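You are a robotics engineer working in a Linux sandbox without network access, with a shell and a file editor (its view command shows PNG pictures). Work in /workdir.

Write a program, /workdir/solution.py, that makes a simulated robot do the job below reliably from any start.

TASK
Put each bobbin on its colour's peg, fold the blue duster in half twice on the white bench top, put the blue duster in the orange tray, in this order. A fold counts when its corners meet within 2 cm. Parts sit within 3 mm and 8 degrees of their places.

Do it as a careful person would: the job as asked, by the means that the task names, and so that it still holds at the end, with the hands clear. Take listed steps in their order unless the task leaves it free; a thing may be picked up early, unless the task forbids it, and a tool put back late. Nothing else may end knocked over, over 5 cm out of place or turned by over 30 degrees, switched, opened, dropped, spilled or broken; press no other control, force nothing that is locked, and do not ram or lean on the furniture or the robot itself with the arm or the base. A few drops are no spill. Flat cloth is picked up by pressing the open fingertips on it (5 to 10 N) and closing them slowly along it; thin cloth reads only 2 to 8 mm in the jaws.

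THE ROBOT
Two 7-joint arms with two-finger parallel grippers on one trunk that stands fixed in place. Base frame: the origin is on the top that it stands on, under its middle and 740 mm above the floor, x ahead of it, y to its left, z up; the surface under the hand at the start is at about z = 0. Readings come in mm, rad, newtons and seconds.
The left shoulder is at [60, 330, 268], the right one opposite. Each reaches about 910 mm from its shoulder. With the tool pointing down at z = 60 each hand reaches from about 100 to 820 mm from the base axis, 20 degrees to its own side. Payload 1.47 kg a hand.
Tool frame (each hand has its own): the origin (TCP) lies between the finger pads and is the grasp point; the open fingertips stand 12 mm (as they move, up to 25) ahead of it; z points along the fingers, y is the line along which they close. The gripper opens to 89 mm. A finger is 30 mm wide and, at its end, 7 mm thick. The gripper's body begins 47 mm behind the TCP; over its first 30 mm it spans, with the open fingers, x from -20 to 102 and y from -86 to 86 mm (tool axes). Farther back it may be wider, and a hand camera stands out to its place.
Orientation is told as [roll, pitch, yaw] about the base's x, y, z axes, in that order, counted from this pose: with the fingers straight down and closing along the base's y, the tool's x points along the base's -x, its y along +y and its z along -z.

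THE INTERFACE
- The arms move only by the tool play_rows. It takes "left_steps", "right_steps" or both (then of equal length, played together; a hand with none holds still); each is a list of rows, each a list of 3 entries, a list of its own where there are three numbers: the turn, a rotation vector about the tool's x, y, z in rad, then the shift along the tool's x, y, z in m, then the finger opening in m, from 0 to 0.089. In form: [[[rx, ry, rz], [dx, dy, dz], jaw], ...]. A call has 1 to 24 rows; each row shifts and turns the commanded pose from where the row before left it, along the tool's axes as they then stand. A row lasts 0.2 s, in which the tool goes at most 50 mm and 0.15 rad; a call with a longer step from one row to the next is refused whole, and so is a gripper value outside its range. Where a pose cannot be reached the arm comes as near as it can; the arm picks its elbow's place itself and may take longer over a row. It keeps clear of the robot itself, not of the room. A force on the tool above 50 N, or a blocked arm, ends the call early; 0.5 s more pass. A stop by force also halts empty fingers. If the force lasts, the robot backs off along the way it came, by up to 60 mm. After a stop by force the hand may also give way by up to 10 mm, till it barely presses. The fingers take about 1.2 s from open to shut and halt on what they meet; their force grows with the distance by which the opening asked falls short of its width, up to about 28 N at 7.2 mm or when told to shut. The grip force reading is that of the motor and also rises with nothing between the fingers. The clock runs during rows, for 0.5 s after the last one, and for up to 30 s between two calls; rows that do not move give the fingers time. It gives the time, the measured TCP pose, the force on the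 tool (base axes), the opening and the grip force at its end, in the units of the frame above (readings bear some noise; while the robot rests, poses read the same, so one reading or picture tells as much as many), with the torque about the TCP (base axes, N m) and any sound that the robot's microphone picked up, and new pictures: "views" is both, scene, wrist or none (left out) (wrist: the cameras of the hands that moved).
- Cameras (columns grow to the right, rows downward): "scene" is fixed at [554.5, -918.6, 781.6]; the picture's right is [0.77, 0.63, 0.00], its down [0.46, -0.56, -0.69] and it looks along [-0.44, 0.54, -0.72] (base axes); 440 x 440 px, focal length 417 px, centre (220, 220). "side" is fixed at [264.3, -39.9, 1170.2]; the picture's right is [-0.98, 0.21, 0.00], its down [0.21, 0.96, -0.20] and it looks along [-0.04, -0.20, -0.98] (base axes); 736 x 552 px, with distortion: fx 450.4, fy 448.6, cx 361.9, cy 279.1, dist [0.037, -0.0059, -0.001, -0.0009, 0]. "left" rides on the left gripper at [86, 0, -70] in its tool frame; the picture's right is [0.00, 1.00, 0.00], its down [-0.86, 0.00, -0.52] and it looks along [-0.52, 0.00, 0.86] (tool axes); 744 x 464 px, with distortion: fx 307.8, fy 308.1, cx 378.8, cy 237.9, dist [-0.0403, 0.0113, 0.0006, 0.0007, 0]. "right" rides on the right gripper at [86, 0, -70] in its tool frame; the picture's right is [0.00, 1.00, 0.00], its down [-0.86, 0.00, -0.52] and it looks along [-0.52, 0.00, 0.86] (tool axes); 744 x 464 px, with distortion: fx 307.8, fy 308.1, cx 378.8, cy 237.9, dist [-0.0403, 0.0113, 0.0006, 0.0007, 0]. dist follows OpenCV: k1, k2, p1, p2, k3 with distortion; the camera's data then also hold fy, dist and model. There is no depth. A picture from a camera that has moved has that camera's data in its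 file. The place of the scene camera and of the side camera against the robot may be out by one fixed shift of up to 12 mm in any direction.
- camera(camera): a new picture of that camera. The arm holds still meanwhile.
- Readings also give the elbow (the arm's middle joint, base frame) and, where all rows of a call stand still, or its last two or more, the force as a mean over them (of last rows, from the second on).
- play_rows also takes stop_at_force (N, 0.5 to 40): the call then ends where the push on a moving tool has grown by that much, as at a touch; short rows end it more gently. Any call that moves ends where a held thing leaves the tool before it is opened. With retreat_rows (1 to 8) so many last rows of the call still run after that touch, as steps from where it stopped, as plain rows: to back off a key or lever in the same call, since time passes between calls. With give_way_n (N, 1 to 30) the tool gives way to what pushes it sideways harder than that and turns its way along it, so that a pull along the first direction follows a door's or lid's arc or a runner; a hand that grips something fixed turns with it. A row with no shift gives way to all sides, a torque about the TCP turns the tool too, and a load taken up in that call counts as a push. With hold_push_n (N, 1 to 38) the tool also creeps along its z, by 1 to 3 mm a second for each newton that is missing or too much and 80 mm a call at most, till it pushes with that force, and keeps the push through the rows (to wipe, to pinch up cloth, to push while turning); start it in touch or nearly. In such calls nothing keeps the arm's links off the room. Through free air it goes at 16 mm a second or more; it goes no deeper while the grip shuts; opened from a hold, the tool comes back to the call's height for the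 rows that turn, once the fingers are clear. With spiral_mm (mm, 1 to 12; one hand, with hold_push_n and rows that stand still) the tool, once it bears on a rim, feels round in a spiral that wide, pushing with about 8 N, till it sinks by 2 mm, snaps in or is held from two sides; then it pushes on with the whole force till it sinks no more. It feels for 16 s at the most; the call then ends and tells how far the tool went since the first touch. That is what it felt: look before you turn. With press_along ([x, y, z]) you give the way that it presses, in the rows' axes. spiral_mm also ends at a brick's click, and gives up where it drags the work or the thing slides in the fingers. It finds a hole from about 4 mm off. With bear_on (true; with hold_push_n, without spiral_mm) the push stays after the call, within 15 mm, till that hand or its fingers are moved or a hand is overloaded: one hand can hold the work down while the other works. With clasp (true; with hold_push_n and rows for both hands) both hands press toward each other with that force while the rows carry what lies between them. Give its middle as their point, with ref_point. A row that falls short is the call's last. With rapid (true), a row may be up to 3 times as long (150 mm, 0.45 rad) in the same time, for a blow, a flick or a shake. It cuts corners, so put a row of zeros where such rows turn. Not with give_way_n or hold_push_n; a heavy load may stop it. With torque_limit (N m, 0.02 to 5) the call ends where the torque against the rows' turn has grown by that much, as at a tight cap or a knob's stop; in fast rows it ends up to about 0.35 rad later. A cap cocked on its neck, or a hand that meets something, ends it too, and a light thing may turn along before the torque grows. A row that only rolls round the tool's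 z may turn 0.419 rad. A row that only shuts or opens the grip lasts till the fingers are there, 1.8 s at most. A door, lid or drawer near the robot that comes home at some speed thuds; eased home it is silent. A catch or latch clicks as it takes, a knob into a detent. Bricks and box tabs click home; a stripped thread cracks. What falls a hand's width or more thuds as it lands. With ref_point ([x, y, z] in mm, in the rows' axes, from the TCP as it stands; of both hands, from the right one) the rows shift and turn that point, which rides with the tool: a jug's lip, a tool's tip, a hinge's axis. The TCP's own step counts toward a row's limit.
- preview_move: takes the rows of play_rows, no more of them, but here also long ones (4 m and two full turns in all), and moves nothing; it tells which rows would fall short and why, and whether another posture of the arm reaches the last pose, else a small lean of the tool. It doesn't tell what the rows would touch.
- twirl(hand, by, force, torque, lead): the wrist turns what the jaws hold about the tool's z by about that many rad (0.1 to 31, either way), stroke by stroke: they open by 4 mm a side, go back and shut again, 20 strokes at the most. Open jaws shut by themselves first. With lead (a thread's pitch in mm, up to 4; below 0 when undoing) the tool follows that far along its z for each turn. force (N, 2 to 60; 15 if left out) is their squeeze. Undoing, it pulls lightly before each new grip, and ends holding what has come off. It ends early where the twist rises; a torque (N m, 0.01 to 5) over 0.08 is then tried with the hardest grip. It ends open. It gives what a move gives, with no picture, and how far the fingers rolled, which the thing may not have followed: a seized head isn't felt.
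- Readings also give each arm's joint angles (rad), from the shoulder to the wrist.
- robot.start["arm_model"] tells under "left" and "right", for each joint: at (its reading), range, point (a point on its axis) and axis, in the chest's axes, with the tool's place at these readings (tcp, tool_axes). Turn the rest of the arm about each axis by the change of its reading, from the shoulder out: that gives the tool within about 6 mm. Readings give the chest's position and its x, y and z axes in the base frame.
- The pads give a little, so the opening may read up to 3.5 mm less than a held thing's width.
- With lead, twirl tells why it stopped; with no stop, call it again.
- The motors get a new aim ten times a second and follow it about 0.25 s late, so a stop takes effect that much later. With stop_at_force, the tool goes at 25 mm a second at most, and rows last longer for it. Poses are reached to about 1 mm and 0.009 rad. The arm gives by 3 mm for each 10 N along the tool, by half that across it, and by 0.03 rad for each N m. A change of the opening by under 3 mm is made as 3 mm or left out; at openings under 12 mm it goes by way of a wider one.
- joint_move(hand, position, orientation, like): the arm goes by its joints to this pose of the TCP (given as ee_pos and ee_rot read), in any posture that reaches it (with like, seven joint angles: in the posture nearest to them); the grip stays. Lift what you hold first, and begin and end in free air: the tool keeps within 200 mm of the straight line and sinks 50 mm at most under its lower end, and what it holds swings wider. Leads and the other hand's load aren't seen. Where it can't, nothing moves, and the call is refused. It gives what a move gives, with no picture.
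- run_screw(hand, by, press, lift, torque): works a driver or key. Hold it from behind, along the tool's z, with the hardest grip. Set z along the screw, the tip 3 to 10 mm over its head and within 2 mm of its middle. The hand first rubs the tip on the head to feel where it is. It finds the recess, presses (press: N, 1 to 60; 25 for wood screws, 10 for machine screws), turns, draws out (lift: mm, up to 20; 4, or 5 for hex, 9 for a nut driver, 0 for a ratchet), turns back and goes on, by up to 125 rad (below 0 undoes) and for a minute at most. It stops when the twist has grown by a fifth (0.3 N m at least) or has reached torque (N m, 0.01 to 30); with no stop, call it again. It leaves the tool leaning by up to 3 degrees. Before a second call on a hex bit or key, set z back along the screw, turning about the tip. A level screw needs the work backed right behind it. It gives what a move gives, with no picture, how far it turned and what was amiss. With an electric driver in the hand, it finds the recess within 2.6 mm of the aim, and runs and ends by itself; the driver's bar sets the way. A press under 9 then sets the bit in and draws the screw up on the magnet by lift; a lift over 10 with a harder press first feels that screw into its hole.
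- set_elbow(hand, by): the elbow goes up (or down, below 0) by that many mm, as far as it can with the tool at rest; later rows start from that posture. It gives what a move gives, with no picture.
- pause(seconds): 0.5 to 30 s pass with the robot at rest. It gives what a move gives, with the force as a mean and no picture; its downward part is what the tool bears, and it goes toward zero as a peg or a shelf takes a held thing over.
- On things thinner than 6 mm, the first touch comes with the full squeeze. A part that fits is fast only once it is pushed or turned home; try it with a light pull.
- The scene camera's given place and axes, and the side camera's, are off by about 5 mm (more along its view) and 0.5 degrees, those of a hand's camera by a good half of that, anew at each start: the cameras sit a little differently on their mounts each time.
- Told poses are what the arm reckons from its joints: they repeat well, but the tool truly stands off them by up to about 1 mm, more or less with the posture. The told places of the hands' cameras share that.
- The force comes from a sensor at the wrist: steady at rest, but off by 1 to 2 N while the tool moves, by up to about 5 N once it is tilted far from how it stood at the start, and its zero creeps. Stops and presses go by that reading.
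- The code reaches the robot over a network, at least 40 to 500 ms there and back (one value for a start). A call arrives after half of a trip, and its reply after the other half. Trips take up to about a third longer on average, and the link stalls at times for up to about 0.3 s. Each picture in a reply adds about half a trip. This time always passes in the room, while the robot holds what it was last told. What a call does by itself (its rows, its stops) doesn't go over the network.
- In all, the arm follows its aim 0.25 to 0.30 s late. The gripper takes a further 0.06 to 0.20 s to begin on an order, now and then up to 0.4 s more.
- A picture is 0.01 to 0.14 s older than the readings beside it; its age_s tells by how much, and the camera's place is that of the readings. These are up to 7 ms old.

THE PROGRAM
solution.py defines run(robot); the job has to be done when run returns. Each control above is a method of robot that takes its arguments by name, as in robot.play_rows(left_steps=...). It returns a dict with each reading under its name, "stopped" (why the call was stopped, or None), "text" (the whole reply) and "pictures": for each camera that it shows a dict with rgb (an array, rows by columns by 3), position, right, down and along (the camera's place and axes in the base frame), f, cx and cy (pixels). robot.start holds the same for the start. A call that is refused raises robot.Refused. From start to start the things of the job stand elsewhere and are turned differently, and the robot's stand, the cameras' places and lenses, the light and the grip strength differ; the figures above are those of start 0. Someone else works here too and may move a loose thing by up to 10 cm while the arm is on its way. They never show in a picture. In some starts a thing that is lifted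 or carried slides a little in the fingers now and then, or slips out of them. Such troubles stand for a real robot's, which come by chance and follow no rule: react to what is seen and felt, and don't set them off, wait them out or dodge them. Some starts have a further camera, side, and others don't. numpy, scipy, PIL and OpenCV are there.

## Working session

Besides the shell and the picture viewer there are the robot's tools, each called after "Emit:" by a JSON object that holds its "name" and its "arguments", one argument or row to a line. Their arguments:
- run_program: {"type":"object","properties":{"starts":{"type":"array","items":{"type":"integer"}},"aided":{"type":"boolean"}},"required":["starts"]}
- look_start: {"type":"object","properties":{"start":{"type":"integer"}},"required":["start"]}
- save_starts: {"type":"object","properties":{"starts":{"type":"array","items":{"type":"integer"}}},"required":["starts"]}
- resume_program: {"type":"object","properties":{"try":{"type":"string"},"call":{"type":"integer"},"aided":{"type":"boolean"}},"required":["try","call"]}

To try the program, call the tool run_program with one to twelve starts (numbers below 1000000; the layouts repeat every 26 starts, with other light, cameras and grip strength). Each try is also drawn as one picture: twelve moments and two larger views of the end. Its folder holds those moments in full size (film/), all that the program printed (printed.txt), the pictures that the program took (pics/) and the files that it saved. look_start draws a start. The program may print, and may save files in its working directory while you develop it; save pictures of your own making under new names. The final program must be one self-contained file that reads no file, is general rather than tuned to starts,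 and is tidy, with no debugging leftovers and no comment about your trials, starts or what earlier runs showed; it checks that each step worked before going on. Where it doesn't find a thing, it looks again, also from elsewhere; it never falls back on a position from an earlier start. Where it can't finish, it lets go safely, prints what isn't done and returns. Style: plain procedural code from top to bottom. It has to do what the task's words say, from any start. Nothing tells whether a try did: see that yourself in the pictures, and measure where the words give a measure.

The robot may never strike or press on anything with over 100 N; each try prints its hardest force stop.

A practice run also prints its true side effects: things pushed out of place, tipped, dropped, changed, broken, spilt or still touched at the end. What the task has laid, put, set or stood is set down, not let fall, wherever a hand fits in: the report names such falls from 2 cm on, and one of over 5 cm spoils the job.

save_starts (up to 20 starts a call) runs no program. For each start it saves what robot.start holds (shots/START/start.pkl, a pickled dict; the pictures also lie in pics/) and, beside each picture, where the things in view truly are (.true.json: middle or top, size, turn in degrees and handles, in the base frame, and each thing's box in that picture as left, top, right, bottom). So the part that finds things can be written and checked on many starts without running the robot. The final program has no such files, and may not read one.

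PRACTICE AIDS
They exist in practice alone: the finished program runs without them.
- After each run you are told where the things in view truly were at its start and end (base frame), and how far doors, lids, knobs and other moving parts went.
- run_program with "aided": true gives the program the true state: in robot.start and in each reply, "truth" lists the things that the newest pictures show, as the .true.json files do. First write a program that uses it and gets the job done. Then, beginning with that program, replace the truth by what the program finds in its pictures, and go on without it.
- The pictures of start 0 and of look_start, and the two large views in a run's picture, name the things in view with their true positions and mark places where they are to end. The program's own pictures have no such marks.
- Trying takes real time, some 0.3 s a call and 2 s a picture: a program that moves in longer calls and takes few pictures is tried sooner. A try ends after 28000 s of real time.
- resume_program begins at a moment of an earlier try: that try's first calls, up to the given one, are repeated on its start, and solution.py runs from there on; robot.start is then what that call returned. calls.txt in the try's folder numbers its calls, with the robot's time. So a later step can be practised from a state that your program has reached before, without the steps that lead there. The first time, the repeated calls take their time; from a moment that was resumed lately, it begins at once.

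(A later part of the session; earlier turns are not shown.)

```bash
cd /workdir && cat src/00_head.py src/10_arm.py dev/prelude.py build.py
```

```text
"""Bobbins onto their pegs, then the duster is spread, folded twice and laid in the tray.

Lengths are in mm and angles in degrees, in the base frame, unless a name says otherwise.
"""
import itertools

import cv2
import numpy as np
from scipy import ndimage
from scipy.optimize import least_squares, linear_sum_assignment
from scipy.spatial.transform import Rotation

HANDS = ("left", "right")
DOWN = np.diag([-1.0, 1.0, -1.0])
UP = np.array([0.0, 0.0, 1.0])
OPEN = 89.0

COLOURS = ("red", "yellow", "green", "blue", "white", "black")
HUES = {"red": (0, 17), "copper": (-37, 14), "yellow": (-80, 17), "green": (-141, 22), "blue": (122, 24)}
BOBBIN_RADIUS, BOBBIN_HEIGHT, BORE_RADIUS, WINDING_RADIUS = 20.5, 46.0, 5.0, 18.0
PLATE_TOP, PEG_TOP, DISC_RADIUS = 10.0, 48.0, 28.0
PEG_GRID = np.array([(u, v) for v in (-34.0, 34.0) for u in (-68.0, 0.0, 68.0)])
PLATE_HALF = np.array([104.0, 70.0])
GRIP_HEIGHT, SKIM, HOVER = 43.0, 10.0, 118.0
BENCH_DEPTH = 680.0
MAP_CORNER, MAP_CELL = np.array([-250.0, -950.0]), 5.0
TRAY_HALF, TRAY_FLOOR, TRAY_RIM = 136.0, 4.0, 28.0
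ALONG_STRIPES, ACROSS_STRIPES, DUSTER = 391.0, 377.0, 384.0
FINGER_REACH, PINCH_JAW = 25.0, 60.0
JUT, BITE, ASIDE, BOW = 24.0, 19.0, 17.0, 45.0
END_JAWS = (42.0, 58.0)
BLUNT, ONE_LAYER = 18.0, 2.35
ROUNDS, TRIES = 30, 3

now = {}


class GiveUp(Exception):
    """A step cannot be finished."""


# ---------------------------------------------------------------- geometry

def vec(*values):
    return np.array(values, float)


def at(xy, z):
    return vec(xy[0], xy[1], z)


def norm(v):
    return float(np.linalg.norm(v))


def unit(v):
    return v / max(norm(v), 1e-9)


def heading(v):
    return float(np.degrees(np.arctan2(v[1], v[0])))


def toward(angle):
    return vec(np.cos(np.radians(angle)), np.sin(np.radians(angle)))


def across(v):
    return vec(-v[1], v[0])


def wrap(angle):
    return (angle + 180.0) % 360.0 - 180.0


def plane_turn(angle):
    return np.array([toward(angle), toward(angle + 90.0)]).T


def pointing(yaw, pitch=0.0, roll=0.0):
    """Tool axes; with a positive pitch the fingers lean toward the camera's side and lift it."""
    return Rotation.from_euler("xyz", [roll, pitch, yaw], degrees=True).as_matrix() @ DOWN


def turn_between(a, b):
    return Rotation.from_matrix(a.T @ b).as_rotvec()


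# ---------------------------------------------------------------- arm model

def spin(axis, angle):
    k = np.array([[0, -axis[2], axis[1]], [axis[2], 0, -axis[0]], [-axis[1], axis[0], 0]])
    return np.eye(3) + np.sin(angle) * k + (1 - np.cos(angle)) * (k @ k)


def read_arm_model(start):
    for hand in HANDS:
        told = start["arm_model"][hand]
        axes = np.array(told["axis"], float)
        now[hand + " arm"] = {
            "at": np.array(told["at"]), "range": np.array(told["range"]), "point": np.array(told["point"]),
            "axis": axes / np.linalg.norm(axes, axis=1, keepdims=True), "tcp": np.array(told["tcp"]),
            "tool": np.array(told["tool_axes"]).T, "chest": np.array(start["chest position"], float)}


def foot(hand):
    """Where the arm stands on the bench."""
    return now[hand + " arm"]["point"][0][:2]


def forward(hand, joints):
    """Tool place, tool axes, and each joint's point and axis."""
    arm = now[hand + " arm"]
    turn, shift, points, axes = np.eye(3), arm["chest"], [], []
    for axis, point, change in zip(arm["axis"], arm["point"], joints - arm["at"]):
        points.append(turn @ point + shift)
        axes.append(turn @ axis)
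        step = spin(axis, change)
        shift = shift + turn @ (point - step @ point)
        turn = turn @ step
    return turn @ arm["tcp"] + shift, turn @ arm["tool"], np.array(points), np.array(axes)


def inverse(hand, place, axes, seed):
    """Joint angles for a pose, with the elbow swung as in the seed; None if out of reach."""
    joints, free = np.array(seed, float), [0, 1, 3, 4, 5, 6]
    limits = now[hand + " arm"]["range"]
    for _ in range(25):
        tcp, tool, points, joint_axes = forward(hand, joints)
        sine = np.cross(tool.T, axes.T).sum(axis=0) / 2
        twist = sine if np.trace(tool.T @ axes) > 2 else tool @ turn_between(tool, axes)
        error = np.concatenate([(place - tcp) / 300, twist])
        if norm(error) < 1e-3:
            joints = (joints + np.pi) % (2 * np.pi) - np.pi
            inside = np.all(joints > limits[:, 0] + 0.02) and np.all(joints < limits[:, 1] - 0.02)
            return joints if inside else None
        jacobian = np.vstack([np.cross(joint_axes, tcp - points).T / 300, joint_axes.T])[:, free]
        step = jacobian.T @ np.linalg.solve(jacobian @ jacobian.T + 1e-3 * np.eye(6), error)
        joints[free] += step * min(1.0, 0.5 / np.abs(step).max())
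    return None


HAND_BALLS = np.array([(0, 0, -115, 45), (0, 35, -70, 32), (0, -35, -70, 32), (86, 0, -82, 27), (50, 0, -115, 22),
                       (0, 42, -35, 20), (0, -42, -35, 20), (0, 22, 5, 17), (0, -22, 5, 17)], float)


def arm_balls(hand, joints):
    """Balls (x, y, z, radius) round the arm; the last ones, from the wrist on, make up the hand."""
    tcp, tool, points, axes = forward(hand, joints)
    shoulder, upper, elbow, wrist, flange = points[[0, 2, 3, 4, 6]]
    links = [((shoulder + upper) / 2, 65), (upper, 58), (elbow + 55 * axes[3], 65), (elbow - 55 * axes[3], 65),
             (0.7 * elbow + 0.3 * wrist, 62), (0.35 * elbow + 0.65 * wrist, 62),
             (wrist, 62), (flange - 90 * tool[:, 2], 50), (flange - 20 * tool[:, 2], 46)]
    links = np.array([(*centre, radius) for centre, radius in links])
    return np.vstack([links, np.column_stack([HAND_BALLS[:, :3] @ tool.T + tcp, HAND_BALLS[:, 3]])])


TRUNK_BALLS = np.array([(0, 0, 30, 52), (35, 0, 105, 36), (-20, 0, 105, 36), (-75, 0, 115, 38), (-140, 0, 960, 110)]
                       + [(-(z - 100) / 6, 0, z, 22) for z in range(130, 900, 30)], float)


def gap_between(a, b):
    return float((np.linalg.norm(a[:, None, :3] - b[None, :, :3], axis=2) - a[:, None, 3] - b[None, :, 3]).min())


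def clearance(hand, joints, other=None):
    """Least distance from the arm to the wall, the trunk, its own column and the other arm."""
    balls = arm_balls(hand, joints)
    column = np.array([(*foot(hand), z, 50) for z in (20, 60, 100, 140, 180)] + [(*foot(hand), 260, 46)])
    off_bench = np.maximum(balls[:12, 2], balls[:12, 0] - now["front"]) - balls[:12, 3]
    gaps = [(balls[:, 0] - balls[:, 3]).min() - (now["front"] - BENCH_DEPTH) - 5,
            gap_between(balls, TRUNK_BALLS), gap_between(balls[6:], column), off_bench.min()]
    if other is not None:
        gaps.append(gap_between(balls, other))
    return min(gaps)


def other_hand(hand):
    return HANDS[hand == "left"]


def other_balls(hand):
    return arm_balls(other_hand(hand), joints_of(other_hand(hand)))


def unfolded(joints):
    """Whether the arm is open enough for its elbow to swing either way, as it may in rows."""
    return joints[1] > -0.6 and joints[3] < 2.9


def posture(hand, place, axes, other=None, margin=8.0):
    """A clear elbow-up posture for a pose, or None."""
    sense = now[hand + " arm"]["axis"][0][2]
    azimuth = heading((place - 200 * axes[:, 2])[:2] - foot(hand))
    roll = wrap(sense * (azimuth + 180 - heading(-across(axes[:2, 1]))))
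    joints = inverse(hand, place, axes, vec(sense * np.radians(azimuth), -0.2, 0.0, 2.2, 0.0, 1.1, np.radians(roll)))
    return joints if joints is not None and clearance(hand, joints, other) > margin else None


# ---------------------------------------------------------------- moving

def place_of(hand):
    return np.array(now["reading"][hand + "_ee_pos"], float)


def axes_of(hand):
    return Rotation.from_euler("xyz", now["reading"][hand + "_ee_rot"]).as_matrix() @ DOWN


def joints_of(hand):
    return np.array(now["reading"][hand + "_joint angles"], float)


def gap_of(hand):
    return now["reading"][hand + "_finger_gap"]


def rows_along(hand, way, counts):
    """Rows through the way's (place, axes, opening) marks; None keeps a value."""
    place, axes, jaw, rows = place_of(hand), axes_of(hand), now[hand + " jaw"], []
    for (next_place, next_axes, next_jaw), count in zip(way, counts):
        shift = np.zeros(3) if next_place is None else (next_place - place) / count
        turn = np.zeros(3) if next_axes is None else turn_between(axes, next_axes) / count
        for opening in np.linspace(jaw, jaw if next_jaw is None else next_jaw, count + 1)[1:]:
            rows.append([turn.tolist(), (axes.T @ shift / 1000).tolist(), float(opening) / 1000])
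            place, axes, jaw = place + shift, axes @ Rotation.from_rotvec(turn).as_matrix(), opening
    return rows


def row_counts(ways, step, least):
    counts = np.full(len(next(iter(ways.values()))), least)
    for hand, way in ways.items():
        place, axes = place_of(hand), axes_of(hand)
        for i, (next_place, next_axes, _) in enumerate(way):
            next_place, next_axes = place if next_place is None else next_place, axes if next_axes is None else next_axes
            counts[i] = np.ceil(max(counts[i], norm(next_place - place) / step, norm(turn_between(axes, next_axes)) / 0.14))
            place, axes = next_place, next_axes
    return counts


def move(ways, step=45.0, least=1, **options):
    """Plays the hands' ways together. Returns why it was stopped, or None."""
    counts = row_counts(ways, step, least)
    rows = {hand: rows_along(hand, way, counts) for hand, way in ways.items()}
    for first in range(0, counts.sum(), 24):
        steps = {hand + "_steps": rows[hand][first:first + 24] for hand in rows}
        now["reading"] = now["robot"].play_rows(**steps, **options)
        for hand in rows:
            now[hand + " jaw"] = steps[hand + "_steps"][-1][2] * 1000
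        if now["reading"]["stopped"]:
            break
    return now["reading"]["stopped"]


def go(hand, place=None, axes=None, jaw=None, **options):
    return move({hand: [(place, axes, jaw)]}, **options)


def reachable(hand, way):
    """Whether the way can be played from where the hand is, with the arm clear."""
    joints = inverse(hand, *way[-1][:2], joints_of(hand))
    if joints is None or clearance(hand, joints) < 3:
        return False
    rows = rows_along(hand, way, [max(1, 20 // len(way))] * len(way))
    return "short" not in now["robot"].preview_move(**{hand + "_steps": rows})["text"]


def sweep_is_clear(hand, first, last, lowest):
    other = other_balls(hand)
    least = min(5.0, clearance(hand, first, other) - 2)
    for joints in np.linspace(first, last, int(np.abs(last - first).max() / 0.12) + 3)[1:-1]:
        if clearance(hand, joints, other) < least or forward(hand, joints)[0][2] < lowest:
            return False
    return True


def travel(hand, place, axes, goal=None, lowest=None):
    """Takes the hand through free air to a pose, by its joints. Returns whether it got there."""
    other = other_balls(hand)
    goal = posture(hand, place, axes, other) if goal is None else goal
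    if goal is None:
        return False
    first = joints_of(hand)
    lowest = min(place[2], place_of(hand)[2]) - 8 if lowest is None else lowest
    ends = []
    for joints in (first, goal):
        tcp, tool = forward(hand, joints)[:2]
        radial = tcp[:2] - foot(hand)
        detours = [at(foot(hand) + unit(radial) * reach, max(tcp[2], lowest) + lift) + vec(ahead, 0, 0)
                   for reach, lift, ahead in ((norm(radial), 70, 0), (360, 90, 0), (norm(radial), 70, 130), (330, 200, 100))]
        ends.append([q for q in (posture(hand, p, tool, other) for p in detours) if q is not None])
    routes = [[]] + [[q] for q in ends[0] + ends[1]] + [list(pair) for pair in itertools.product(*ends)]
    for route in routes:
        stations = [first] + route + [goal]
        if all(sweep_is_clear(hand, a, b, lowest) for a, b in zip(stations, stations[1:])):
            if all(sweep(hand, a, b) for a, b in zip(stations, stations[1:])):
                return go(hand, place, axes) is None if norm(place_of(hand) - place) > 4 else True
            if norm(joints_of(hand) - first) > 0.05:
                return False
    return False


def sweep(hand, first, last):
    """Turns the joints evenly from one posture to another; rows take over where that is refused."""
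    span = np.abs(last - first)[:6].max()
    tcp, tool = forward(hand, last)[:2]
    if span < 1.1:
        try:
            now["reading"] = now["robot"].joint_move(
                hand=hand, position=tcp.tolist(), like=last.tolist(),
                orientation=Rotation.from_matrix(tool @ DOWN).as_euler("xyz").tolist())
            trace("?sweep", now["reading"]["stopped"], tcp, np.round(joints_of(hand), 2).tolist())
            return not now["reading"]["stopped"]
        except now["robot"].Refused:
            trace("refused", hand, tcp, np.round(last, 2).tolist(), span)
            if span < 0.3:
                way = [(*forward(hand, joints)[:2], None) for joints in np.linspace(first, last, 4)[1:]]
                return reachable(hand, way) and not move({hand: way})
    middle = (first + last) / 2
    return sweep(hand, first, middle) and sweep(hand, middle, last)


import time as _time, pickle as _pickle
np.set_printoptions(precision=1, suppress=True, linewidth=200)
_T0 = _time.time()
def _fmt(a):
    if isinstance(a, (float, np.floating)): return f"{a:.2f}"
    if isinstance(a, (tuple, list)): return "(" + ", ".join(_fmt(b) for b in a) + ")"
    if isinstance(a, dict): return "{" + ", ".join(f"{k}: {_fmt(b)}" for k, b in a.items()) + "}"
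    return str(a)
def trace(*a):
    if a[0][0] == '?' and not a[1]: return
    with open('log.txt', 'a') as f:
        print(f"[{now['reading']['clock']:.0f}|{_time.time()-_T0:.0f}|c{_N[0]}]", *[_fmt(b) for b in a], file=f)
_N = [0]
_PIC = [0]
_CLOCK = [0]
_STATES = []
_TRUTH = {}
class Spy:
    def __init__(self, robot): self.r = robot; self.start = robot.start; self.Refused = robot.Refused; self.note(robot.start)
    def note(self, r):
        for t in (r.get('truth') or []): _TRUTH[t['name']] = t
    def __getattr__(self, name):
        f = getattr(self.r, name)
        def g(*a, **k):
            r = f(*a, **k); _N[0] += 1; self.note(r)
            if r.get('stopped') and 'as much as was asked' not in str(r['stopped']):
                trace("STOPPED", name, r['stopped'][:110], *[r.get(h + x) for h in HANDS for x in ('_ee_pos', '_contact_force', '_joint angles')])
            if name == 'camera':
                _PIC[0] += 1
                with open('cams.txt', 'a') as c: print(_PIC[0], _N[0], k['camera'], gap_of('left'), gap_of('right'), file=c)
            if 'clock' in r: _CLOCK[0] = r['clock']
            return r
        return g
def truth_log(tag, colour):
    t = _TRUTH.get(colour + ' wire bobbin')
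    if t: trace("   truth", tag, t['centre'], t.get('tilt'), "peg", peg_of(colour), "H", _TRUTH['bobbin holder']['centre'], _TRUTH['bobbin holder']['yaw'])
_begin = begin
def begin(robot): _begin(Spy(robot))
def cloth_truth():
    now["robot"].camera(camera="side")
    return _TRUTH.get('blue duster')
def cloth_log(tag, duster=None, scene=False):
    if duster: trace("   seen", 'pic', _PIC[0], 'area %.2f' % (duster['area'] / DUSTER ** 2), [(c['tip'].round().astype(int).tolist(), round(c['score'], 2)) for c in duster['corners'][:4]])
    if 'truth' not in now["robot"].start: return
    if not duster: now["robot"].camera(camera="scene")
    d = _TRUTH.get('blue duster')
    trace("   cloth", tag, np.array(d['own_corners']).round().astype(int).tolist(), d['lies_open'], 'top', int(d['top_z']),
          *[f"{h[0]}={(place_of(h) + 25 * axes_of(h)[:, 2]).round().astype(int).tolist()}/{gap_of(h)}" for h in HANDS if now[h + ' jaw'] < 70])
def keep(tag):
    with open(f'state_{tag}_{_N[0]}.pkl', 'wb') as f:
        _pickle.dump({'_clock': _CLOCK[0], '_tag': tag, **{k: v for k, v in now.items() if k not in ('robot', 'reading', 'survey')}}, f)
    trace("KEPT", tag, _CLOCK[0])
def restore():
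    import base64, zlib
    clock = now['reading']['clock']
    if clock < 1: return None
    states = [_pickle.loads(zlib.decompress(base64.b64decode(s))) for s in _STATES]
    state = min(states, key=lambda s: abs(s['_clock'] - clock))
    trace("RESTORED", state['_tag'], state['_clock'], clock)
    now.update({k: v for k, v in state.items() if k[0] != '_'})
    return state['_tag']
import sys, glob, re
src = ''.join(open(f).read() for f in sorted(glob.glob('/workdir/src/*.py')))
if sys.argv[1:] == ['final']:
    import ast
    drop = set()
    for node in ast.walk(ast.parse(src)):
        if isinstance(node, ast.Expr) and isinstance(node.value, ast.Call) and getattr(node.value.func, 'id', '') in ('trace', 'truth_log', 'keep', 'cloth_log'):
            drop |= set(range(node.lineno, node.end_lineno + 1))
    src = ''.join(l for i, l in enumerate(src.splitlines(True), 1) if i not in drop)
else:
    src += open('/workdir/dev/prelude.py').read() + ''.join('\n' + open(f).read() for f in sys.argv[1:] if f.endswith('.py'))
    import pickle, zlib, base64, os
    for f in sys.argv[1:]:
        if f.endswith('.pkl'):
            s = pickle.load(open(f, 'rb')); s.pop('room', None)
            calls = [l.split() for l in open(os.path.dirname(f) + '/calls.txt') if l[0].isdigit()]
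            if '_clock' not in s:
                tag = os.path.basename(f)[6:-4]
                line = [l for l in open(os.path.dirname(f) + '/log.txt') if 'KEPT ' + tag in l][0]
                t = float(line[1:].split('|')[0])
                s['_tag'], s['_clock'] = tag, max(float(c[1]) for c in calls if float(c[1]) < t + 0.8)
            print(f, 'call', [(c[0], c[1], c[3]) for c in calls if abs(float(c[1]) - s['_clock']) < 0.25])
            src += '_STATES.append(%r)\n' % base64.b64encode(zlib.compress(pickle.dumps(s))).decode()
compile(src, 'solution.py', 'exec')
open('/workdir/solution.py', 'w').write(src)
print(len(src.splitlines()), 'lines')
```

```bash
cd /workdir && cat src/20_see.py; cat dev/l5.py dev/l2.py
```

```text
# ---------------------------------------------------------------- pictures

def corrected(picture, correction):
    """The picture with its camera shifted and turned, in the camera's own axes."""
    frame = np.array([picture["right"], picture["down"], picture["along"]], float).T
    return {"rgb": picture["rgb"], "told": picture, "place": np.array(picture["position"], float) + frame @ correction[:3],
            "frame": frame @ Rotation.from_rotvec(correction[3:], degrees=True).as_matrix(),
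            "matrix": np.array([[picture["f"], 0, picture["cx"]], [0, picture.get("fy", picture["f"]), picture["cy"]], [0, 0, 1.0]]),
            "dist": np.array(picture.get("dist", [0.0] * 5), float)}


def look(hand):
    view = corrected(now["robot"].camera(camera=hand)["pictures"][hand], now[hand + " camera"])
    view["free"] = free_of_fingers(view, hand)
    return view


def free_of_fingers(view, hand):
    """Mask of the part of a hand camera's picture that its own fingers do not hide."""
    mask = np.full(view["rgb"].shape[:2], 255, np.uint8)
    half = gap_of(hand) / 2
    for side in (-1, 1):
        for outline in (((half - 3, 28), (half + 12, 28), (half + 19, 5), (half + 22, -22), (half - 3, -22)),
                        ((half + 19, -8), (half + 62, -40), (half + 62, -50), (half - 3, -50), (half - 3, -20))):
            corners = np.array([(x, side * y, z) for x in (-18, 18) for y, z in outline])
            pixels = np.column_stack(project(view, corners @ axes_of(hand).T + place_of(hand)))
            cv2.fillConvexPoly(mask, cv2.convexHull(pixels[pixels[:, 0] > -9000].astype(np.int32)), 0)
    mask[-22:] = 0
    return mask


def project(view, points):
    local = (np.asarray(points, float) - view["place"]) @ view["frame"]
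    depth = np.maximum(local[..., 2], 1e-3)
    x, y = local[..., 0] / depth, local[..., 1] / depth
    square = np.minimum(x * x + y * y, 9.0)
    k1, k2, p1, p2, k3 = view["dist"]
    radial = 1 + square * (k1 + square * (k2 + square * k3))
    u = view["matrix"][0, 0] * (x * radial + 2 * p1 * x * y + p2 * (square + 2 * x * x)) + view["matrix"][0, 2]
    v = view["matrix"][1, 1] * (y * radial + p1 * (square + 2 * y * y) + 2 * p2 * x * y) + view["matrix"][1, 2]
    return np.where(square < 9, u, -9999.0), np.where(square < 9, v, -9999.0)


def rays(view, pixels):
    flat = cv2.undistortPoints(np.asarray(pixels, float).reshape(-1, 1, 2), view["matrix"], view["dist"]).reshape(-1, 2)
    return np.column_stack([flat, np.ones(len(flat))]) @ view["frame"].T


def on_level(view, pixels, z):
    """Where the pixels' rays meet the level z."""
    lines = rays(view, pixels)
    return (view["place"] + lines * ((z - view["place"][2]) / lines[:, 2:]))[:, :2]


def sample(view, xy, z, image=None):
    """Colours at a two-dimensional array of points at heights z, and which of them are in sight."""
    u, v = (c.astype(np.float32) for c in project(view, np.dstack([xy, np.broadcast_to(z, xy.shape[:2])])))
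    colours = cv2.remap(np.ascontiguousarray(view["rgb"] if image is None else image), u, v, cv2.INTER_LINEAR)
    return colours.astype(np.float32), cv2.remap(view["free"], u, v, cv2.INTER_LINEAR) == 255


def grid(low, high, cell):
    return np.dstack(np.meshgrid(np.arange(low[0], high[0], cell), np.arange(low[1], high[1], cell), indexing="ij"))


def bench_white(view):
    """The colour that the bench has in this picture."""
    if "white" not in view:
        colours, seen = sample(view, grid((-150, -900), (now["front"] - 20, 700), 12.0), 0)
        colours = np.vstack([colours[seen], vec(150, 150, 150)])
        lightest = np.median(colours[colours.min(axis=1) >= np.percentile(colours.min(axis=1), 85)], axis=0)
        view["white"] = np.median(np.vstack([colours[is_bare(colours / (lightest + 1))], lightest]), axis=0)
    return view["white"]


def balanced(view, colours):
    """Colours against the bench's, which becomes (1, 1, 1)."""
    return colours / bench_white(view).astype(np.float32)


def colour_fit(shades, colour):
    """How well balanced shades fit a named colour, from 0 to 1."""
    red, green, blue = np.moveaxis(np.log(np.maximum(shades, 0.02)), -1, 0)
    hue, strength = np.degrees(np.arctan2(blue - green, red - green)), np.hypot(blue - green, red - green)
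    light = (red + green + blue) / 3
    if colour == "white":
        return np.exp(-0.5 * (strength / 0.12) ** 4) * np.clip((light + 0.25) / 0.2, 0, 1)
    if colour == "black":
        return np.exp(-0.5 * (strength / 0.22) ** 4) * np.clip((-0.45 - light) / 0.25, 0, 1)
    middle, spread = HUES[colour]
    return np.exp(-0.5 * (wrap(hue - middle) / spread) ** 4) * np.clip((strength - 0.2) / 0.2, 0, 1)


def is_bare(shades):
    return (shades.min(axis=-1) > 0.55) & (shades.min(axis=-1) > 0.8 * shades.max(axis=-1))


def ring_mean(image, inner, outer, cell):
    reach = int(outer / cell) + 1
    distance = cell * np.hypot(*np.mgrid[-reach:reach + 1, -reach:reach + 1])
    kernel = ((distance >= inner) & (distance <= outer)).astype(np.float32)
    return cv2.filter2D(image.astype(np.float32), -1, kernel / kernel.sum(), borderType=cv2.BORDER_CONSTANT)


def rim_points(view, centre, radius, z, reach, spokes=48):
    """Points of sharpest change of colour near a circle, with the strength of that change."""
    step = reach / 12
    radii = radius + step * np.arange(-16, 17)
    spokes = np.array([toward(a) for a in np.arange(spokes) * 360.0 / spokes])
    colours, seen = sample(view, centre + spokes[:, None] * radii[None, :, None], z)
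    change = np.linalg.norm(ndimage.gaussian_filter1d(balanced(view, colours), 1.5, axis=1, order=1), axis=2)
    rows, best = np.arange(len(spokes)), change[:, 4:-4].argmax(axis=1) + 4
    before, peak, after = change[rows, best - 1], change[rows, best], change[rows, best + 1]
    offset = np.clip(0.5 * (after - before) / np.maximum(2 * peak - before - after, 1e-6), -0.5, 0.5)
    good = seen.all(axis=1) & (peak >= before) & (peak >= after) & (peak * 12 > 0.06)
    return (centre + spokes * (radii[best] + step * offset)[:, None])[good]


def fit_circle(view, centre, radius, z, reaches):
    """Centre of a circle of known size near a guess, and the share of its rim that was found."""
    share = 0.0
    for reach in reaches:
        points = rim_points(view, centre, radius, z, reach)
        if len(points) < 10:
            return centre, 0.0
        fit = least_squares(lambda c: np.linalg.norm(points - c, axis=1) - radius, centre, loss="cauchy", f_scale=reach / 5)
        centre, share = fit.x, np.sum(np.abs(fit.fun) < 1.3) / 48
    return centre, share


# ---------------------------------------------------------------- bobbins and holder in pictures

def see_bobbin(view, colour, low, high, top=BOBBIN_HEIGHT, cell=1.5):
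    """The middle of the best upright bobbin of a colour within a box, and its score; None if there is none."""
    xy = grid(np.asarray(low) - 25, np.asarray(high) + 25, cell)
    colours, seen = sample(view, xy, top)
    shades = balanced(view, cv2.GaussianBlur(colours, (0, 0), 1.0 / cell))
    light = np.log(shades.mean(axis=2) + 0.03)
    flange = ring_mean(light, 8, 16, cell)
    evenness = np.sqrt(np.maximum(ring_mean(light * light, 8, 16, cell) - flange ** 2, 0))
    bore = flange - ring_mean(light, 0, 3.2, cell)
    score = ring_mean(colour_fit(shades, colour) * seen, 7, 17, cell) ** 2 * np.clip(bore - 1.5 * evenness, 0, 0.5)
    for hand in HANDS:
        score[np.linalg.norm(xy - foot(hand), axis=2) < 80] = 0
    for _ in range(3):
        best = np.unravel_index(score.argmax(), score.shape)
        if score[best] < 0.04:
            break
        centre, bore_share = fit_circle(view, xy[best], BORE_RADIUS, top, (3.0, 2.0))
        centre, share = fit_circle(view, centre, BOBBIN_RADIUS, top, (2.5, 1.5))
        if share + bore_share > 1.0 and share > 0.3 and norm(centre - xy[best]) < 4:
            return centre, float(score[best]) * (share + bore_share)
        score[np.linalg.norm(xy - xy[best], axis=2) < 15] = 0
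    return None


def lying_scores(view, colour, poses, level):
    """How well a bobbin on its side fits the picture at each of the poses (x, y, turn of its axis)."""
    middle = np.column_stack([poses[:, :2], np.full(len(poses), level + BOBBIN_RADIUS)])
    axis = np.column_stack([toward(poses[:, 2]).T, np.zeros(len(poses))])
    side = np.cross(axis, view["place"] - middle)
    side /= np.linalg.norm(side, axis=1, keepdims=True)
    facing = np.cross(side, axis)

    def share(name, lengths, radius, angles):
        points = np.stack([middle + s * axis + radius * (toward(a)[0] * facing + toward(a)[1] * side)
                           for s in lengths for a in angles], axis=1)
        colours, seen = sample(view, points[..., :2], points[..., 2])
        return (colour_fit(balanced(view, colours), name) * seen).mean(axis=1)

    flanges = [share(colour, [s], BOBBIN_RADIUS, (-60, -30, 0, 30, 60)) for s in (-21.5, 21.5)]
    winding = share("copper", (-17, -9, 0, 9, 17), WINDING_RADIUS, (-55, -25, 0, 25, 55))
    beyond = share("copper", (-12, 0, 12), WINDING_RADIUS + 2, (-90, 90)) + share("copper", (-22, 22), BOBBIN_RADIUS, (-40, 0, 40))
    return winding * (1 - beyond / 2) * np.sqrt(flanges[0] * flanges[1])


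def see_lying_bobbin(view, colour, low, high, standing):
    """Pose (x, y, turn of its axis) of a bobbin on its side within a box; None if there is none."""
    xy = grid(np.asarray(low) - 15, np.asarray(high) + 15, 3.0)
    colours, seen = sample(view, xy, 25.0)
    copper = colour_fit(balanced(view, colours), "copper") * seen
    blobs = ring_mean(copper, 0, 14, 3.0) - ring_mean(copper, 32, 40, 3.0)
    for spot, radius in standing:
        blobs[np.linalg.norm(xy - spot, axis=2) < radius + 6] = 0
    best = (0.4, None)
    for _ in range(10):
        peak = np.unravel_index(blobs.argmax(), blobs.shape)
        if blobs[peak] < 0.3:
            break
        blobs[np.linalg.norm(xy - xy[peak], axis=2) < 25] = 0
        pose = vec(*xy[peak], 0)
        for steps in ((3, 3, 18), (1, 1, 3)):
            poses = pose + steps * np.array(list(itertools.product(range(-5, 6), repeat=3)))
            scores = lying_scores(view, colour, poses, level_at(pose[:2]))
            pose = poses[scores.argmax()]
        if scores.max() > best[0]:
            best = (scores.max(), poses[scores > 0.92 * scores.max()].mean(axis=0))
    return best[1]


def peg_places(pose):
    return pose[:2] + PEG_GRID @ plane_turn(pose[2]).T


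def search_holder(view, low, high, colours=None, seated=(), cell=3.0):
    """Rough pose (x, y, turn) of the holder within a box, its pegs' colours and a score up to 1."""
    xy = grid(np.asarray(low) - 110, np.asarray(high) + 110, cell)
    discs = {}
    for colour in COLOURS:
        level, radius = (PLATE_TOP + BOBBIN_HEIGHT, BOBBIN_RADIUS) if colour in seated else (PLATE_TOP, DISC_RADIUS)
        shades, seen = sample(view, xy, level)
        fit = colour_fit(balanced(view, shades), colour) * seen
        discs[colour] = np.maximum(ring_mean(fit, 0, radius - 2, cell) - 0.8 * ring_mean(fit, radius + 2, radius + 10, cell), 0)
    any_disc = np.max(list(discs.values()), axis=0)
    maps = [any_disc] * 6 if colours is None else [discs[colour] for colour in colours]
    edge, best = int(80 / cell), (-1.0, None, None)
    rows, columns = np.array(any_disc.shape) - edge
    for turn in np.arange(0.0, 180.0 if colours is None else 360.0, 3.0):
        offsets = np.rint(peg_places(vec(0, 0, turn)) / cell).astype(int)
        total = sum(m[edge + i:rows + i, edge + j:columns + j] for m, (i, j) in zip(maps, offsets))
        if total.max() > best[0]:
            index = np.array(np.unravel_index(total.argmax(), total.shape)) + edge
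            best = (float(total.max()), vec(*xy[tuple(index)], turn), index + offsets)
    table = np.array([[discs[colour][tuple(cell_index)] for colour in COLOURS] for cell_index in best[2]])
    if colours is None:
        colours = [COLOURS[k] for k in linear_sum_assignment(-table)[1]]
    return best[1], colours, float(np.mean([table[i, COLOURS.index(colour)] for i, colour in enumerate(colours)]))


def disc_rims(view, pose, reach):
    rims = [rim_points(view, peg, DISC_RADIUS, PLATE_TOP, reach, 60) for peg in peg_places(pose)]
    return np.vstack(rims), np.repeat(np.arange(6), [len(rim) for rim in rims])


def fit_holder(view, pose, reaches=(5.0, 3.0, 1.5)):
    """The holder's pose from the rims of its colour discs, and how many rim points agree with it."""
    count = 0
    for reach in reaches:
        points, owners = disc_rims(view, pose, reach)
        if len(points) < 20:
            return pose, 0
        fit = least_squares(lambda p: np.linalg.norm(points - peg_places(p)[owners], axis=1) - DISC_RADIUS,
                            pose, loss="cauchy", f_scale=reach / 5)
        pose, count = fit.x, int(np.sum(np.abs(fit.fun) < 0.7))
    return pose, count


def calibrate(views, poses):
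    """The hand camera's seat on its mount, and the holder's pose, from views of it from several sides."""
    guess = np.concatenate([np.zeros(6), np.median(poses, axis=0)])
    for reach in (4.0, 2.5, 1.5):
        seen = []
        for view, pose in zip(views, poses):
            points, owners = disc_rims(view, pose, reach)
            near = np.abs(np.linalg.norm(points - peg_places(pose)[owners], axis=1) - DISC_RADIUS) < reach / 2
            pixels = np.column_stack(project(view, np.column_stack([points, np.full(len(points), PLATE_TOP)])))
            seen.append((view["told"], pixels[near], owners[near]))

        def misfit(values):
            parts = [values[:3] / 2.5, values[3:6] / 0.25]
            for told, pixels, owners in seen:
                points = on_level(corrected(told, values[:6]), pixels, PLATE_TOP)
                parts.append((np.linalg.norm(points - peg_places(values[6:])[owners], axis=1) - DISC_RADIUS) / reach)
            return np.concatenate(parts)

        guess = least_squares(misfit, guess).x
        views = [{**view, **corrected(view["told"], guess[:6])} for view in views]
        poses = [fit_holder(view, guess[6:])[0] for view in views]
    return guess[:6], guess[6:], float(np.abs(np.array(poses) - guess[6:]).max())


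def on_holder(xy, margin=0.0):
    return np.all(np.abs((xy - now["holder"][:2]) @ plane_turn(now["holder"][2])) < PLATE_HALF + margin, axis=-1)


def level_at(xy):
    return PLATE_TOP if on_holder(xy) else 0.0


def bench_edge(view, axis, sign, low, high):
    """Where the bench ends along x (axis 0) or y (axis 1) within a box, and how much of that edge is seen."""
    xy = grid(low, high, 3.0)
    colours, seen = sample(view, xy, 0)
    shades, seen, xy = (np.moveaxis(a, axis, 0)[::sign] for a in (balanced(view, colours), seen, xy))
    white = seen & is_bare(shades)
    change = np.abs(shades[3:-3] - shades[4:-2]).max(axis=2) * (white[:-6] & seen[6:])
    best = ndimage.gaussian_filter1d(change.sum(axis=1), 1.0).argmax()
    return float(xy[best + 3, 0, axis] + sign * 1.5), 3.0 * np.sum(change[max(best - 1, 0):best + 2].sum(axis=0) > 0.15)


def map_room(views):
    """Notes for each place on the bench how far it is from the nearest edge or thing, the loose bobbins aside."""
    xy = grid(MAP_CORNER, (now["front"] + 20, -MAP_CORNER[1]), MAP_CELL)
    bare = np.zeros(xy.shape[:2], bool)
    for view in views:
        colours, seen = sample(view, xy, 0)
        bare |= seen & is_bare(balanced(view, colours))
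    for spot in now["spots"].values():
        bare |= spot is not None and np.linalg.norm(xy - spot[:2], axis=2) < 2 * BOBBIN_RADIUS
    bare &= (xy[..., 0] > now["front"] - BENCH_DEPTH + 20) & (xy[..., 0] < now["front"] - 10)
    for centre in (foot("left"), foot("right"), vec(0, 0)):
        bare &= np.linalg.norm(xy - centre, axis=2) > 65
    now["room"] = ndimage.distance_transform_edt(bare) * MAP_CELL


def room_at(xy):
    return ndimage.map_coordinates(now["room"], np.reshape((xy - MAP_CORNER) / MAP_CELL, (-1, 2)).T, order=1).reshape(np.shape(xy)[:-1])
"""one line per round"""
import sys,re,glob,ast,numpy as np
def parse(l):
    m=re.search(r'cloth (\w+(?: \w+)?) (\(\(.*\)\)) ([\d.]+) top (\d+)(.*)',l)
    if not m: return None
    c=np.array(ast.literal_eval(m[2]),float); h={k:(np.array(ast.literal_eval(v),float),float(g)) for k,v,g in re.findall(r'([lr])=(\[[^\]]*\])/([\d.]+)',m[5])}
    return m[1],c,float(m[3]),h
def held(c,h,k):
    if k not in h: return k+'-'
    d=np.linalg.norm(c-h[k][0],axis=1); return f"{k}{d.argmin()}:{d.min():.0f}"+('J' if h[k][1]>8 else '' if h[k][1]>0.5 else 'E')
def pairs(c):
    D=np.linalg.norm(c[:,None,:2]-c[None,:,:2],axis=2)
    return min(((D[0,1],D[2,3]),(D[0,3],D[1,2])),key=sum)
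for s in sys.argv[1:]:
  for d in sorted(glob.glob(f'/workdir/runs/{s}*')):
    print('==',d.split('/')[-1]); out=''
    for l in open(d+'/log.txt'):
        p=parse(l); call=re.match(r'\[(\d+)\|\d+\|c(\d+)',l)
        if 'STOPPED' in l and out: out+=' !'+('slip' if 'left the tool' in l else 'stop')
        if 'CRASH' in l: out+=' CRASH'
        if 'KEPT folds' in l: out+=' F'+l.split('KEPT folds')[1][0]
        if '] ends ' in l: out+=' e('+','.join('-' if x.endswith('None') else x.split(', ')[-1].split('.')[0] for x in re.findall(r': (None|\([^)]*\d)\)?',l))+')'
        if not p: continue
        tag,c,op,h=p
        if tag=='survey':
            if out: print(out)
            out=f"{call[1]}s c{call[2]} {op:.2f}"
        elif tag.startswith('pinched'): out+=' '+held(c,h,tag[8])
        elif tag=='hanging': out+=' H'
        elif tag=='taut': out+=f" T{np.linalg.norm(h['l'][0]-h['r'][0]):.0f}"
        elif tag=='spread': out+=' S'
        elif tag=='scooped': out+=' scoop['+' '.join(held(c,h,k) for k in h)+']'
        elif tag in('placed','left','in tray'): out+=' %s(%.0f,%.0f|%.0f)'%(tag,*pairs(c),np.linalg.norm(c[:,None,:2]-c[None,:,:2],axis=2).max())
    print(out)
import sys,re,numpy as np
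for s in sys.argv[1:]:
    for l in open(f'/workdir/runs/{s}/log.txt'):
        if re.search('touched|refused|tray \\(|KEPT|RESTORED|drift| seen ',l): continue
        l=re.sub(r'^\[(\d+)\|\d+\|c(\d+)\]\s+',r'c\2 ',l.rstrip()).replace(', ',',').replace('cloth ','').replace('.00','')
        print(re.sub(r'\s+',' ',l)[:165])
```

```bash
cd /workdir && cat dev/off.py; cat dev/sv.py; ls runs/040_start108 runs/040_start108/pics | head -30; cat src/30_bobbins.py | head -120
```

```text
import sys, glob, json, pickle, os
src=''.join(open(f).read() for f in sorted(glob.glob('/workdir/src/*.py')))
def trace(*a): print(*a)
exec(src)
np.set_printoptions(precision=2,suppress=True,linewidth=200)
read_arm_model(pickle.load(open('/workdir/shots/0/start.pkl','rb')))
now['front']=500.0
def truth(i):
    T = {}
    for j in (i%26, i%26 + 26):
        for f in glob.glob(f'/workdir/shots/{j}/pics/*.true.json'):
            for t in json.load(open(f))['things']: T[t['name']] = t
    return T
def loadview(f, gap=89, corr=np.zeros(6)):
    c = json.load(open(f.replace('.png', '.json')))
    c['rgb'] = cv2.imread(f)[:, :, ::-1].copy()
    v = corrected(c, corr)
    if 'scene' in f or 'side' in f:
        v['free']=np.full(c['rgb'].shape[:2],255,np.uint8); return v
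    cam=np.array([[0,1,0],[-0.8554,0,-0.518],[-0.518,0,0.8554]]).T
    R=v['frame']@cam.T; p=v['place']-R@[86,0,-70]
    now['reading']={'right_ee_pos':p,'right_ee_rot':Rotation.from_matrix(R@DOWN).as_euler('xyz'),'right_finger_gap':gap}
    v['free']=free_of_fingers(v,'right'); v['tcp']=p; v['tool']=R
    return v
sys.path.insert(0,'/workdir')
from mont import mont
def load_state(run):
    f=sorted(glob.glob(run+'/state_*.pkl'))
    if f:
        s=pickle.load(open(f[0],'rb')); now.update({k:s[k] for k in ('front','holder','colours','left camera','right camera')})
def draw_duster(f, gap=89, true=None, lo=None, size=(300,620), scale=1.0):
    hand='left' if 'left' in f else 'right'
    v=loadview(f,gap,now.get(hand+' camera',np.zeros(6))); d=see_duster(v)
    mid=d['middle'] if d else v['tcp'][:2]
    lo=mid-np.array(size)/2 if lo is None else np.array(lo,float)
    xy=grid(lo,lo+np.array(size)-0.01,1/scale); c,seen=sample(v,xy,3.0)
    im=np.ascontiguousarray(np.clip(c[...,::-1]*1.2,0,255).astype(np.uint8))
    px=lambda p:(int(round((p[1]-lo[1])*scale)),int(round((p[0]-lo[0])*scale)))
    if d:
        for p,h in zip(d['outline'][::2],d['hidden'][::2]): cv2.circle(im,px(p),0,(0,0,0) if h else (0,255,255),-1)
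        for k in d['corners']:
            col=(0,200,0) if k['score']>0.35 else (0,0,255)
            cv2.putText(im,'%d'%(100*k['score']),px(k['tip']-k['inward']*14+vec(4,-8)),0,0.45,col,1)
    for t in (true if true is not None else []): cv2.circle(im,px(t),4+int(np.clip(t[2],0,60)/6),(255,0,255),1)
    cv2.putText(im,f.split('runs/')[-1].replace('/pics','').replace('start',''),(2,12),0,0.4,(0,0,0),1)
    return im,d
def tile(ims,cols,out='/workdir/v/a.png'):
    h=max(i.shape[0] for i in ims); w=max(i.shape[1] for i in ims)
    ims=[np.pad(i,((0,h-i.shape[0]),(0,w-i.shape[1]),(0,0))) for i in ims]
    ims+=[np.zeros((h,w,3),np.uint8)]*(-len(ims)%cols)
    cv2.imwrite(out,np.vstack([np.hstack(ims[i:i+cols]) for i in range(0,len(ims),cols)]))
"""sv.py RUN [start:call ...]  rectified survey pictures with the true corners"""
exec(open('/workdir/dev/off.py').read())
import re,ast
def trace(*a): pass
def entries(run,tags):
    L=[l.split() for l in open(run+'/cams.txt')]
    fs=sorted(glob.glob(run+'/pics/*.png'),key=lambda f:int(f.split('/')[-1].split('_')[0]))[-len(L):]
    for l in open(run+'/log.txt'):
        m=re.match(r'\[.*\|c(\d+)\]\s+cloth (\w+) (\(\(.*?\)\))',l)
        if m and m[2] in tags:
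            c=int(m[1]); ks=[j for j,x in enumerate(L) if int(x[1])<=c and x[2]!='scene']; k=ks[-1]
            yield c,fs[k],float(L[k][3+(L[k][2]=='right')]),np.array(ast.literal_eval(m[3]),float)
if __name__=='__main__':
    ims=[]; sc=float(os.environ.get('SC',0.6)); cols=int(os.environ.get('COLS',4))
    for a in sys.argv[2:]:
        st,*calls=a.split(':'); run=f'/workdir/runs/{sys.argv[1]}_start{st}'; load_state(run)
        for i,(c,f,gap,T) in enumerate(entries(run,('survey','trailing') if calls else ('survey',))):
            if (calls and str(c) not in calls[0].split(',')) or (not calls and i==0): continue
            im,d=draw_duster(f,gap,T,size=(400,560),scale=sc); im[:16]=255; cv2.putText(im,f'{st} c{c}',(2,12),0,0.45,(0,0,255),1); ims.append(im)
    tile(ims,cols)
runs/040_start108:
calls.txt
cams.txt
film
film.png
log.txt
pics
printed.txt
solution.py

runs/040_start108/pics:
000_left.json
000_left.png
000_right.json
000_right.png
000_scene.json
000_scene.png
000_side.json
000_side.png
006_right.json
006_right.png
009_right.json
009_right.png
013_right.json
013_right.png
018_right.json
018_right.png
021_right.json
021_right.png
023_right.json


# ---------------------------------------------------------------- looking about

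def side_of(hand):
    return 1 if hand == "left" else -1


def rise(hand, height):
    if place_of(hand)[2] < height - 5:
        go(hand, at(place_of(hand), height))


def park(hand):
    """Takes an empty hand out of the way, high over its own side of the bench."""
    rise(hand, 110)
    for azimuth, height in ((20, 400), (45, 400), (0, 450)):
        azimuth *= side_of(hand)
        if travel(hand, at(foot(hand) + 340 * toward(azimuth), height), pointing(azimuth + 180)):
            return


def lookouts(hand):
    """Views of the bench from high up, from one place after another."""
    rise(hand, 110)
    for azimuth, reach, height, pitch in ((20, 380, 380, 12), (75, 380, 380, 12), (-35, 380, 380, 12),
                                          (-65, 380, 330, 0), (0, 300, 280, -5), (50, 450, 280, 5), (100, 300, 300, 0)):
        azimuth *= side_of(hand)
        if travel(hand, at(foot(hand) + reach * toward(azimuth), height), pointing(azimuth + 180, pitch)):
            yield look(hand)


def look_at(hand, xy, distance, turn=0.0, aside=0.0):
    """A view of a place on the bench, with the camera turned from its outer side by about that much; or None."""
    for lean, twist in itertools.product((0.0, 15.0, 30.0), (1.0, 0.6)):
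        yaw = heading(xy - foot(hand)) + 180 + turn * twist
        axes = pointing(yaw, 22 - lean)
        sight = unit(axes @ vec(-0.39, 0, 0.92))
        place = at(xy + aside * across(toward(yaw)), 0) - distance * sight - axes @ vec(86, 0, -70)
        place[2] = max(place[2], HOVER)
        if travel(hand, place, axes):
            return look(hand)
    return None


def survey():
    """Finds the bench's front edge and the holder, and picks the hand for the bobbins."""
    for hand in HANDS:
        park(hand)
    for hand in HANDS[::-1]:
        views = []
        for view in lookouts(hand):
            views.append(view)
            front, length = max((bench_edge(v, 0, 1, (300, -900), (750, 900)) for v in views), key=lambda e: e[1])
            view["holder"] = search_holder(view, foot(hand) - (200, 520), foot(hand) + (420, 520), cell=4.0)
            pose, colours, score = max((v["holder"] for v in views), key=lambda h: h[2])
            trace("survey", hand, front, length, view["holder"])
            if len(views) >= 3 and length > 250 and score > 0.5:
                now.update({"front": front - 8, "holder": pose, "colours": colours, "survey": views})
                return min(HANDS, key=lambda h: norm(foot(h) - pose[:2]))
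        park(hand)
    raise GiveUp("the bobbin holder is not in sight")


def track_holder(view):
    """Brings the holder's pose up to date from a view; tells whether it was seen."""
    pose, count = fit_holder(view, now["holder"], (3.0, 1.5))
    if count < 110:
        rough, _, score = search_holder(view, now["holder"][:2] - 130, now["holder"][:2] + 130, now["colours"], now["seated"])
        other, other_count = fit_holder(view, rough)
        if score > 0.3 and other_count > count + 10:
            pose, count = other, other_count
    trace("holder", pose, count)
    if count >= 60:
        now["holder"] = vec(*pose[:2], now["holder"][2] + wrap(pose[2] - now["holder"][2]))
    return count >= 60


def find_holder(hand):
    views = (look_at(hand, now["holder"][:2], distance) for distance in (280, 380))
    if not any(view and track_holder(view) for view in itertools.chain(views, lookouts(hand))):
        raise GiveUp("the bobbin holder is lost from sight")


def calibrate_on_holder(hand):
    """Measures how the hand's camera sits on its mount."""
    for _ in range(3):
        views, poses = [], []
        for distance, turn, aside in ((260, -85, 40), (200, 0, 0), (260, 85, 40)):
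            view = look_at(hand, now["holder"][:2], distance, turn, aside)
            if view and track_holder(view):
                views.append(view)
                poses.append(now["holder"])
        if len(views) > 1 and np.ptp(poses, axis=0).max() < 16:
            correction, pose, spread = calibrate(views, poses)
            trace("calibration", correction, pose, spread)
            if spread < 1.2:
                now[hand + " camera"], now["holder"] = correction, pose
                return
        find_holder(hand)


# ---------------------------------------------------------------- bobbins

def peg_of(colour):
    return peg_places(now["holder"])[now["colours"].index(colour)]


def loose_bobbin(view, colour, low, high):
    """The foot (x, y, z) of an upright bobbin on the bench or the holder's plate, with its score; or None."""
    found = []
    for level in (0.0, PLATE_TOP):
        seen = see_bobbin(view, colour, low, high, level + BOBBIN_HEIGHT)
        if seen and level_at(seen[0]) == level and seen[1] > (0.38 if on_holder(seen[0], 25) else 0.1):
            found.append((at(seen[0], level), seen[1]))
    return max(found, key=lambda f: f[1], default=None)


def bobbin_anywhere(views, colour):
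    found = (loose_bobbin(view, colour, (-200, -900), (now["front"], 900)) for view in views)
```

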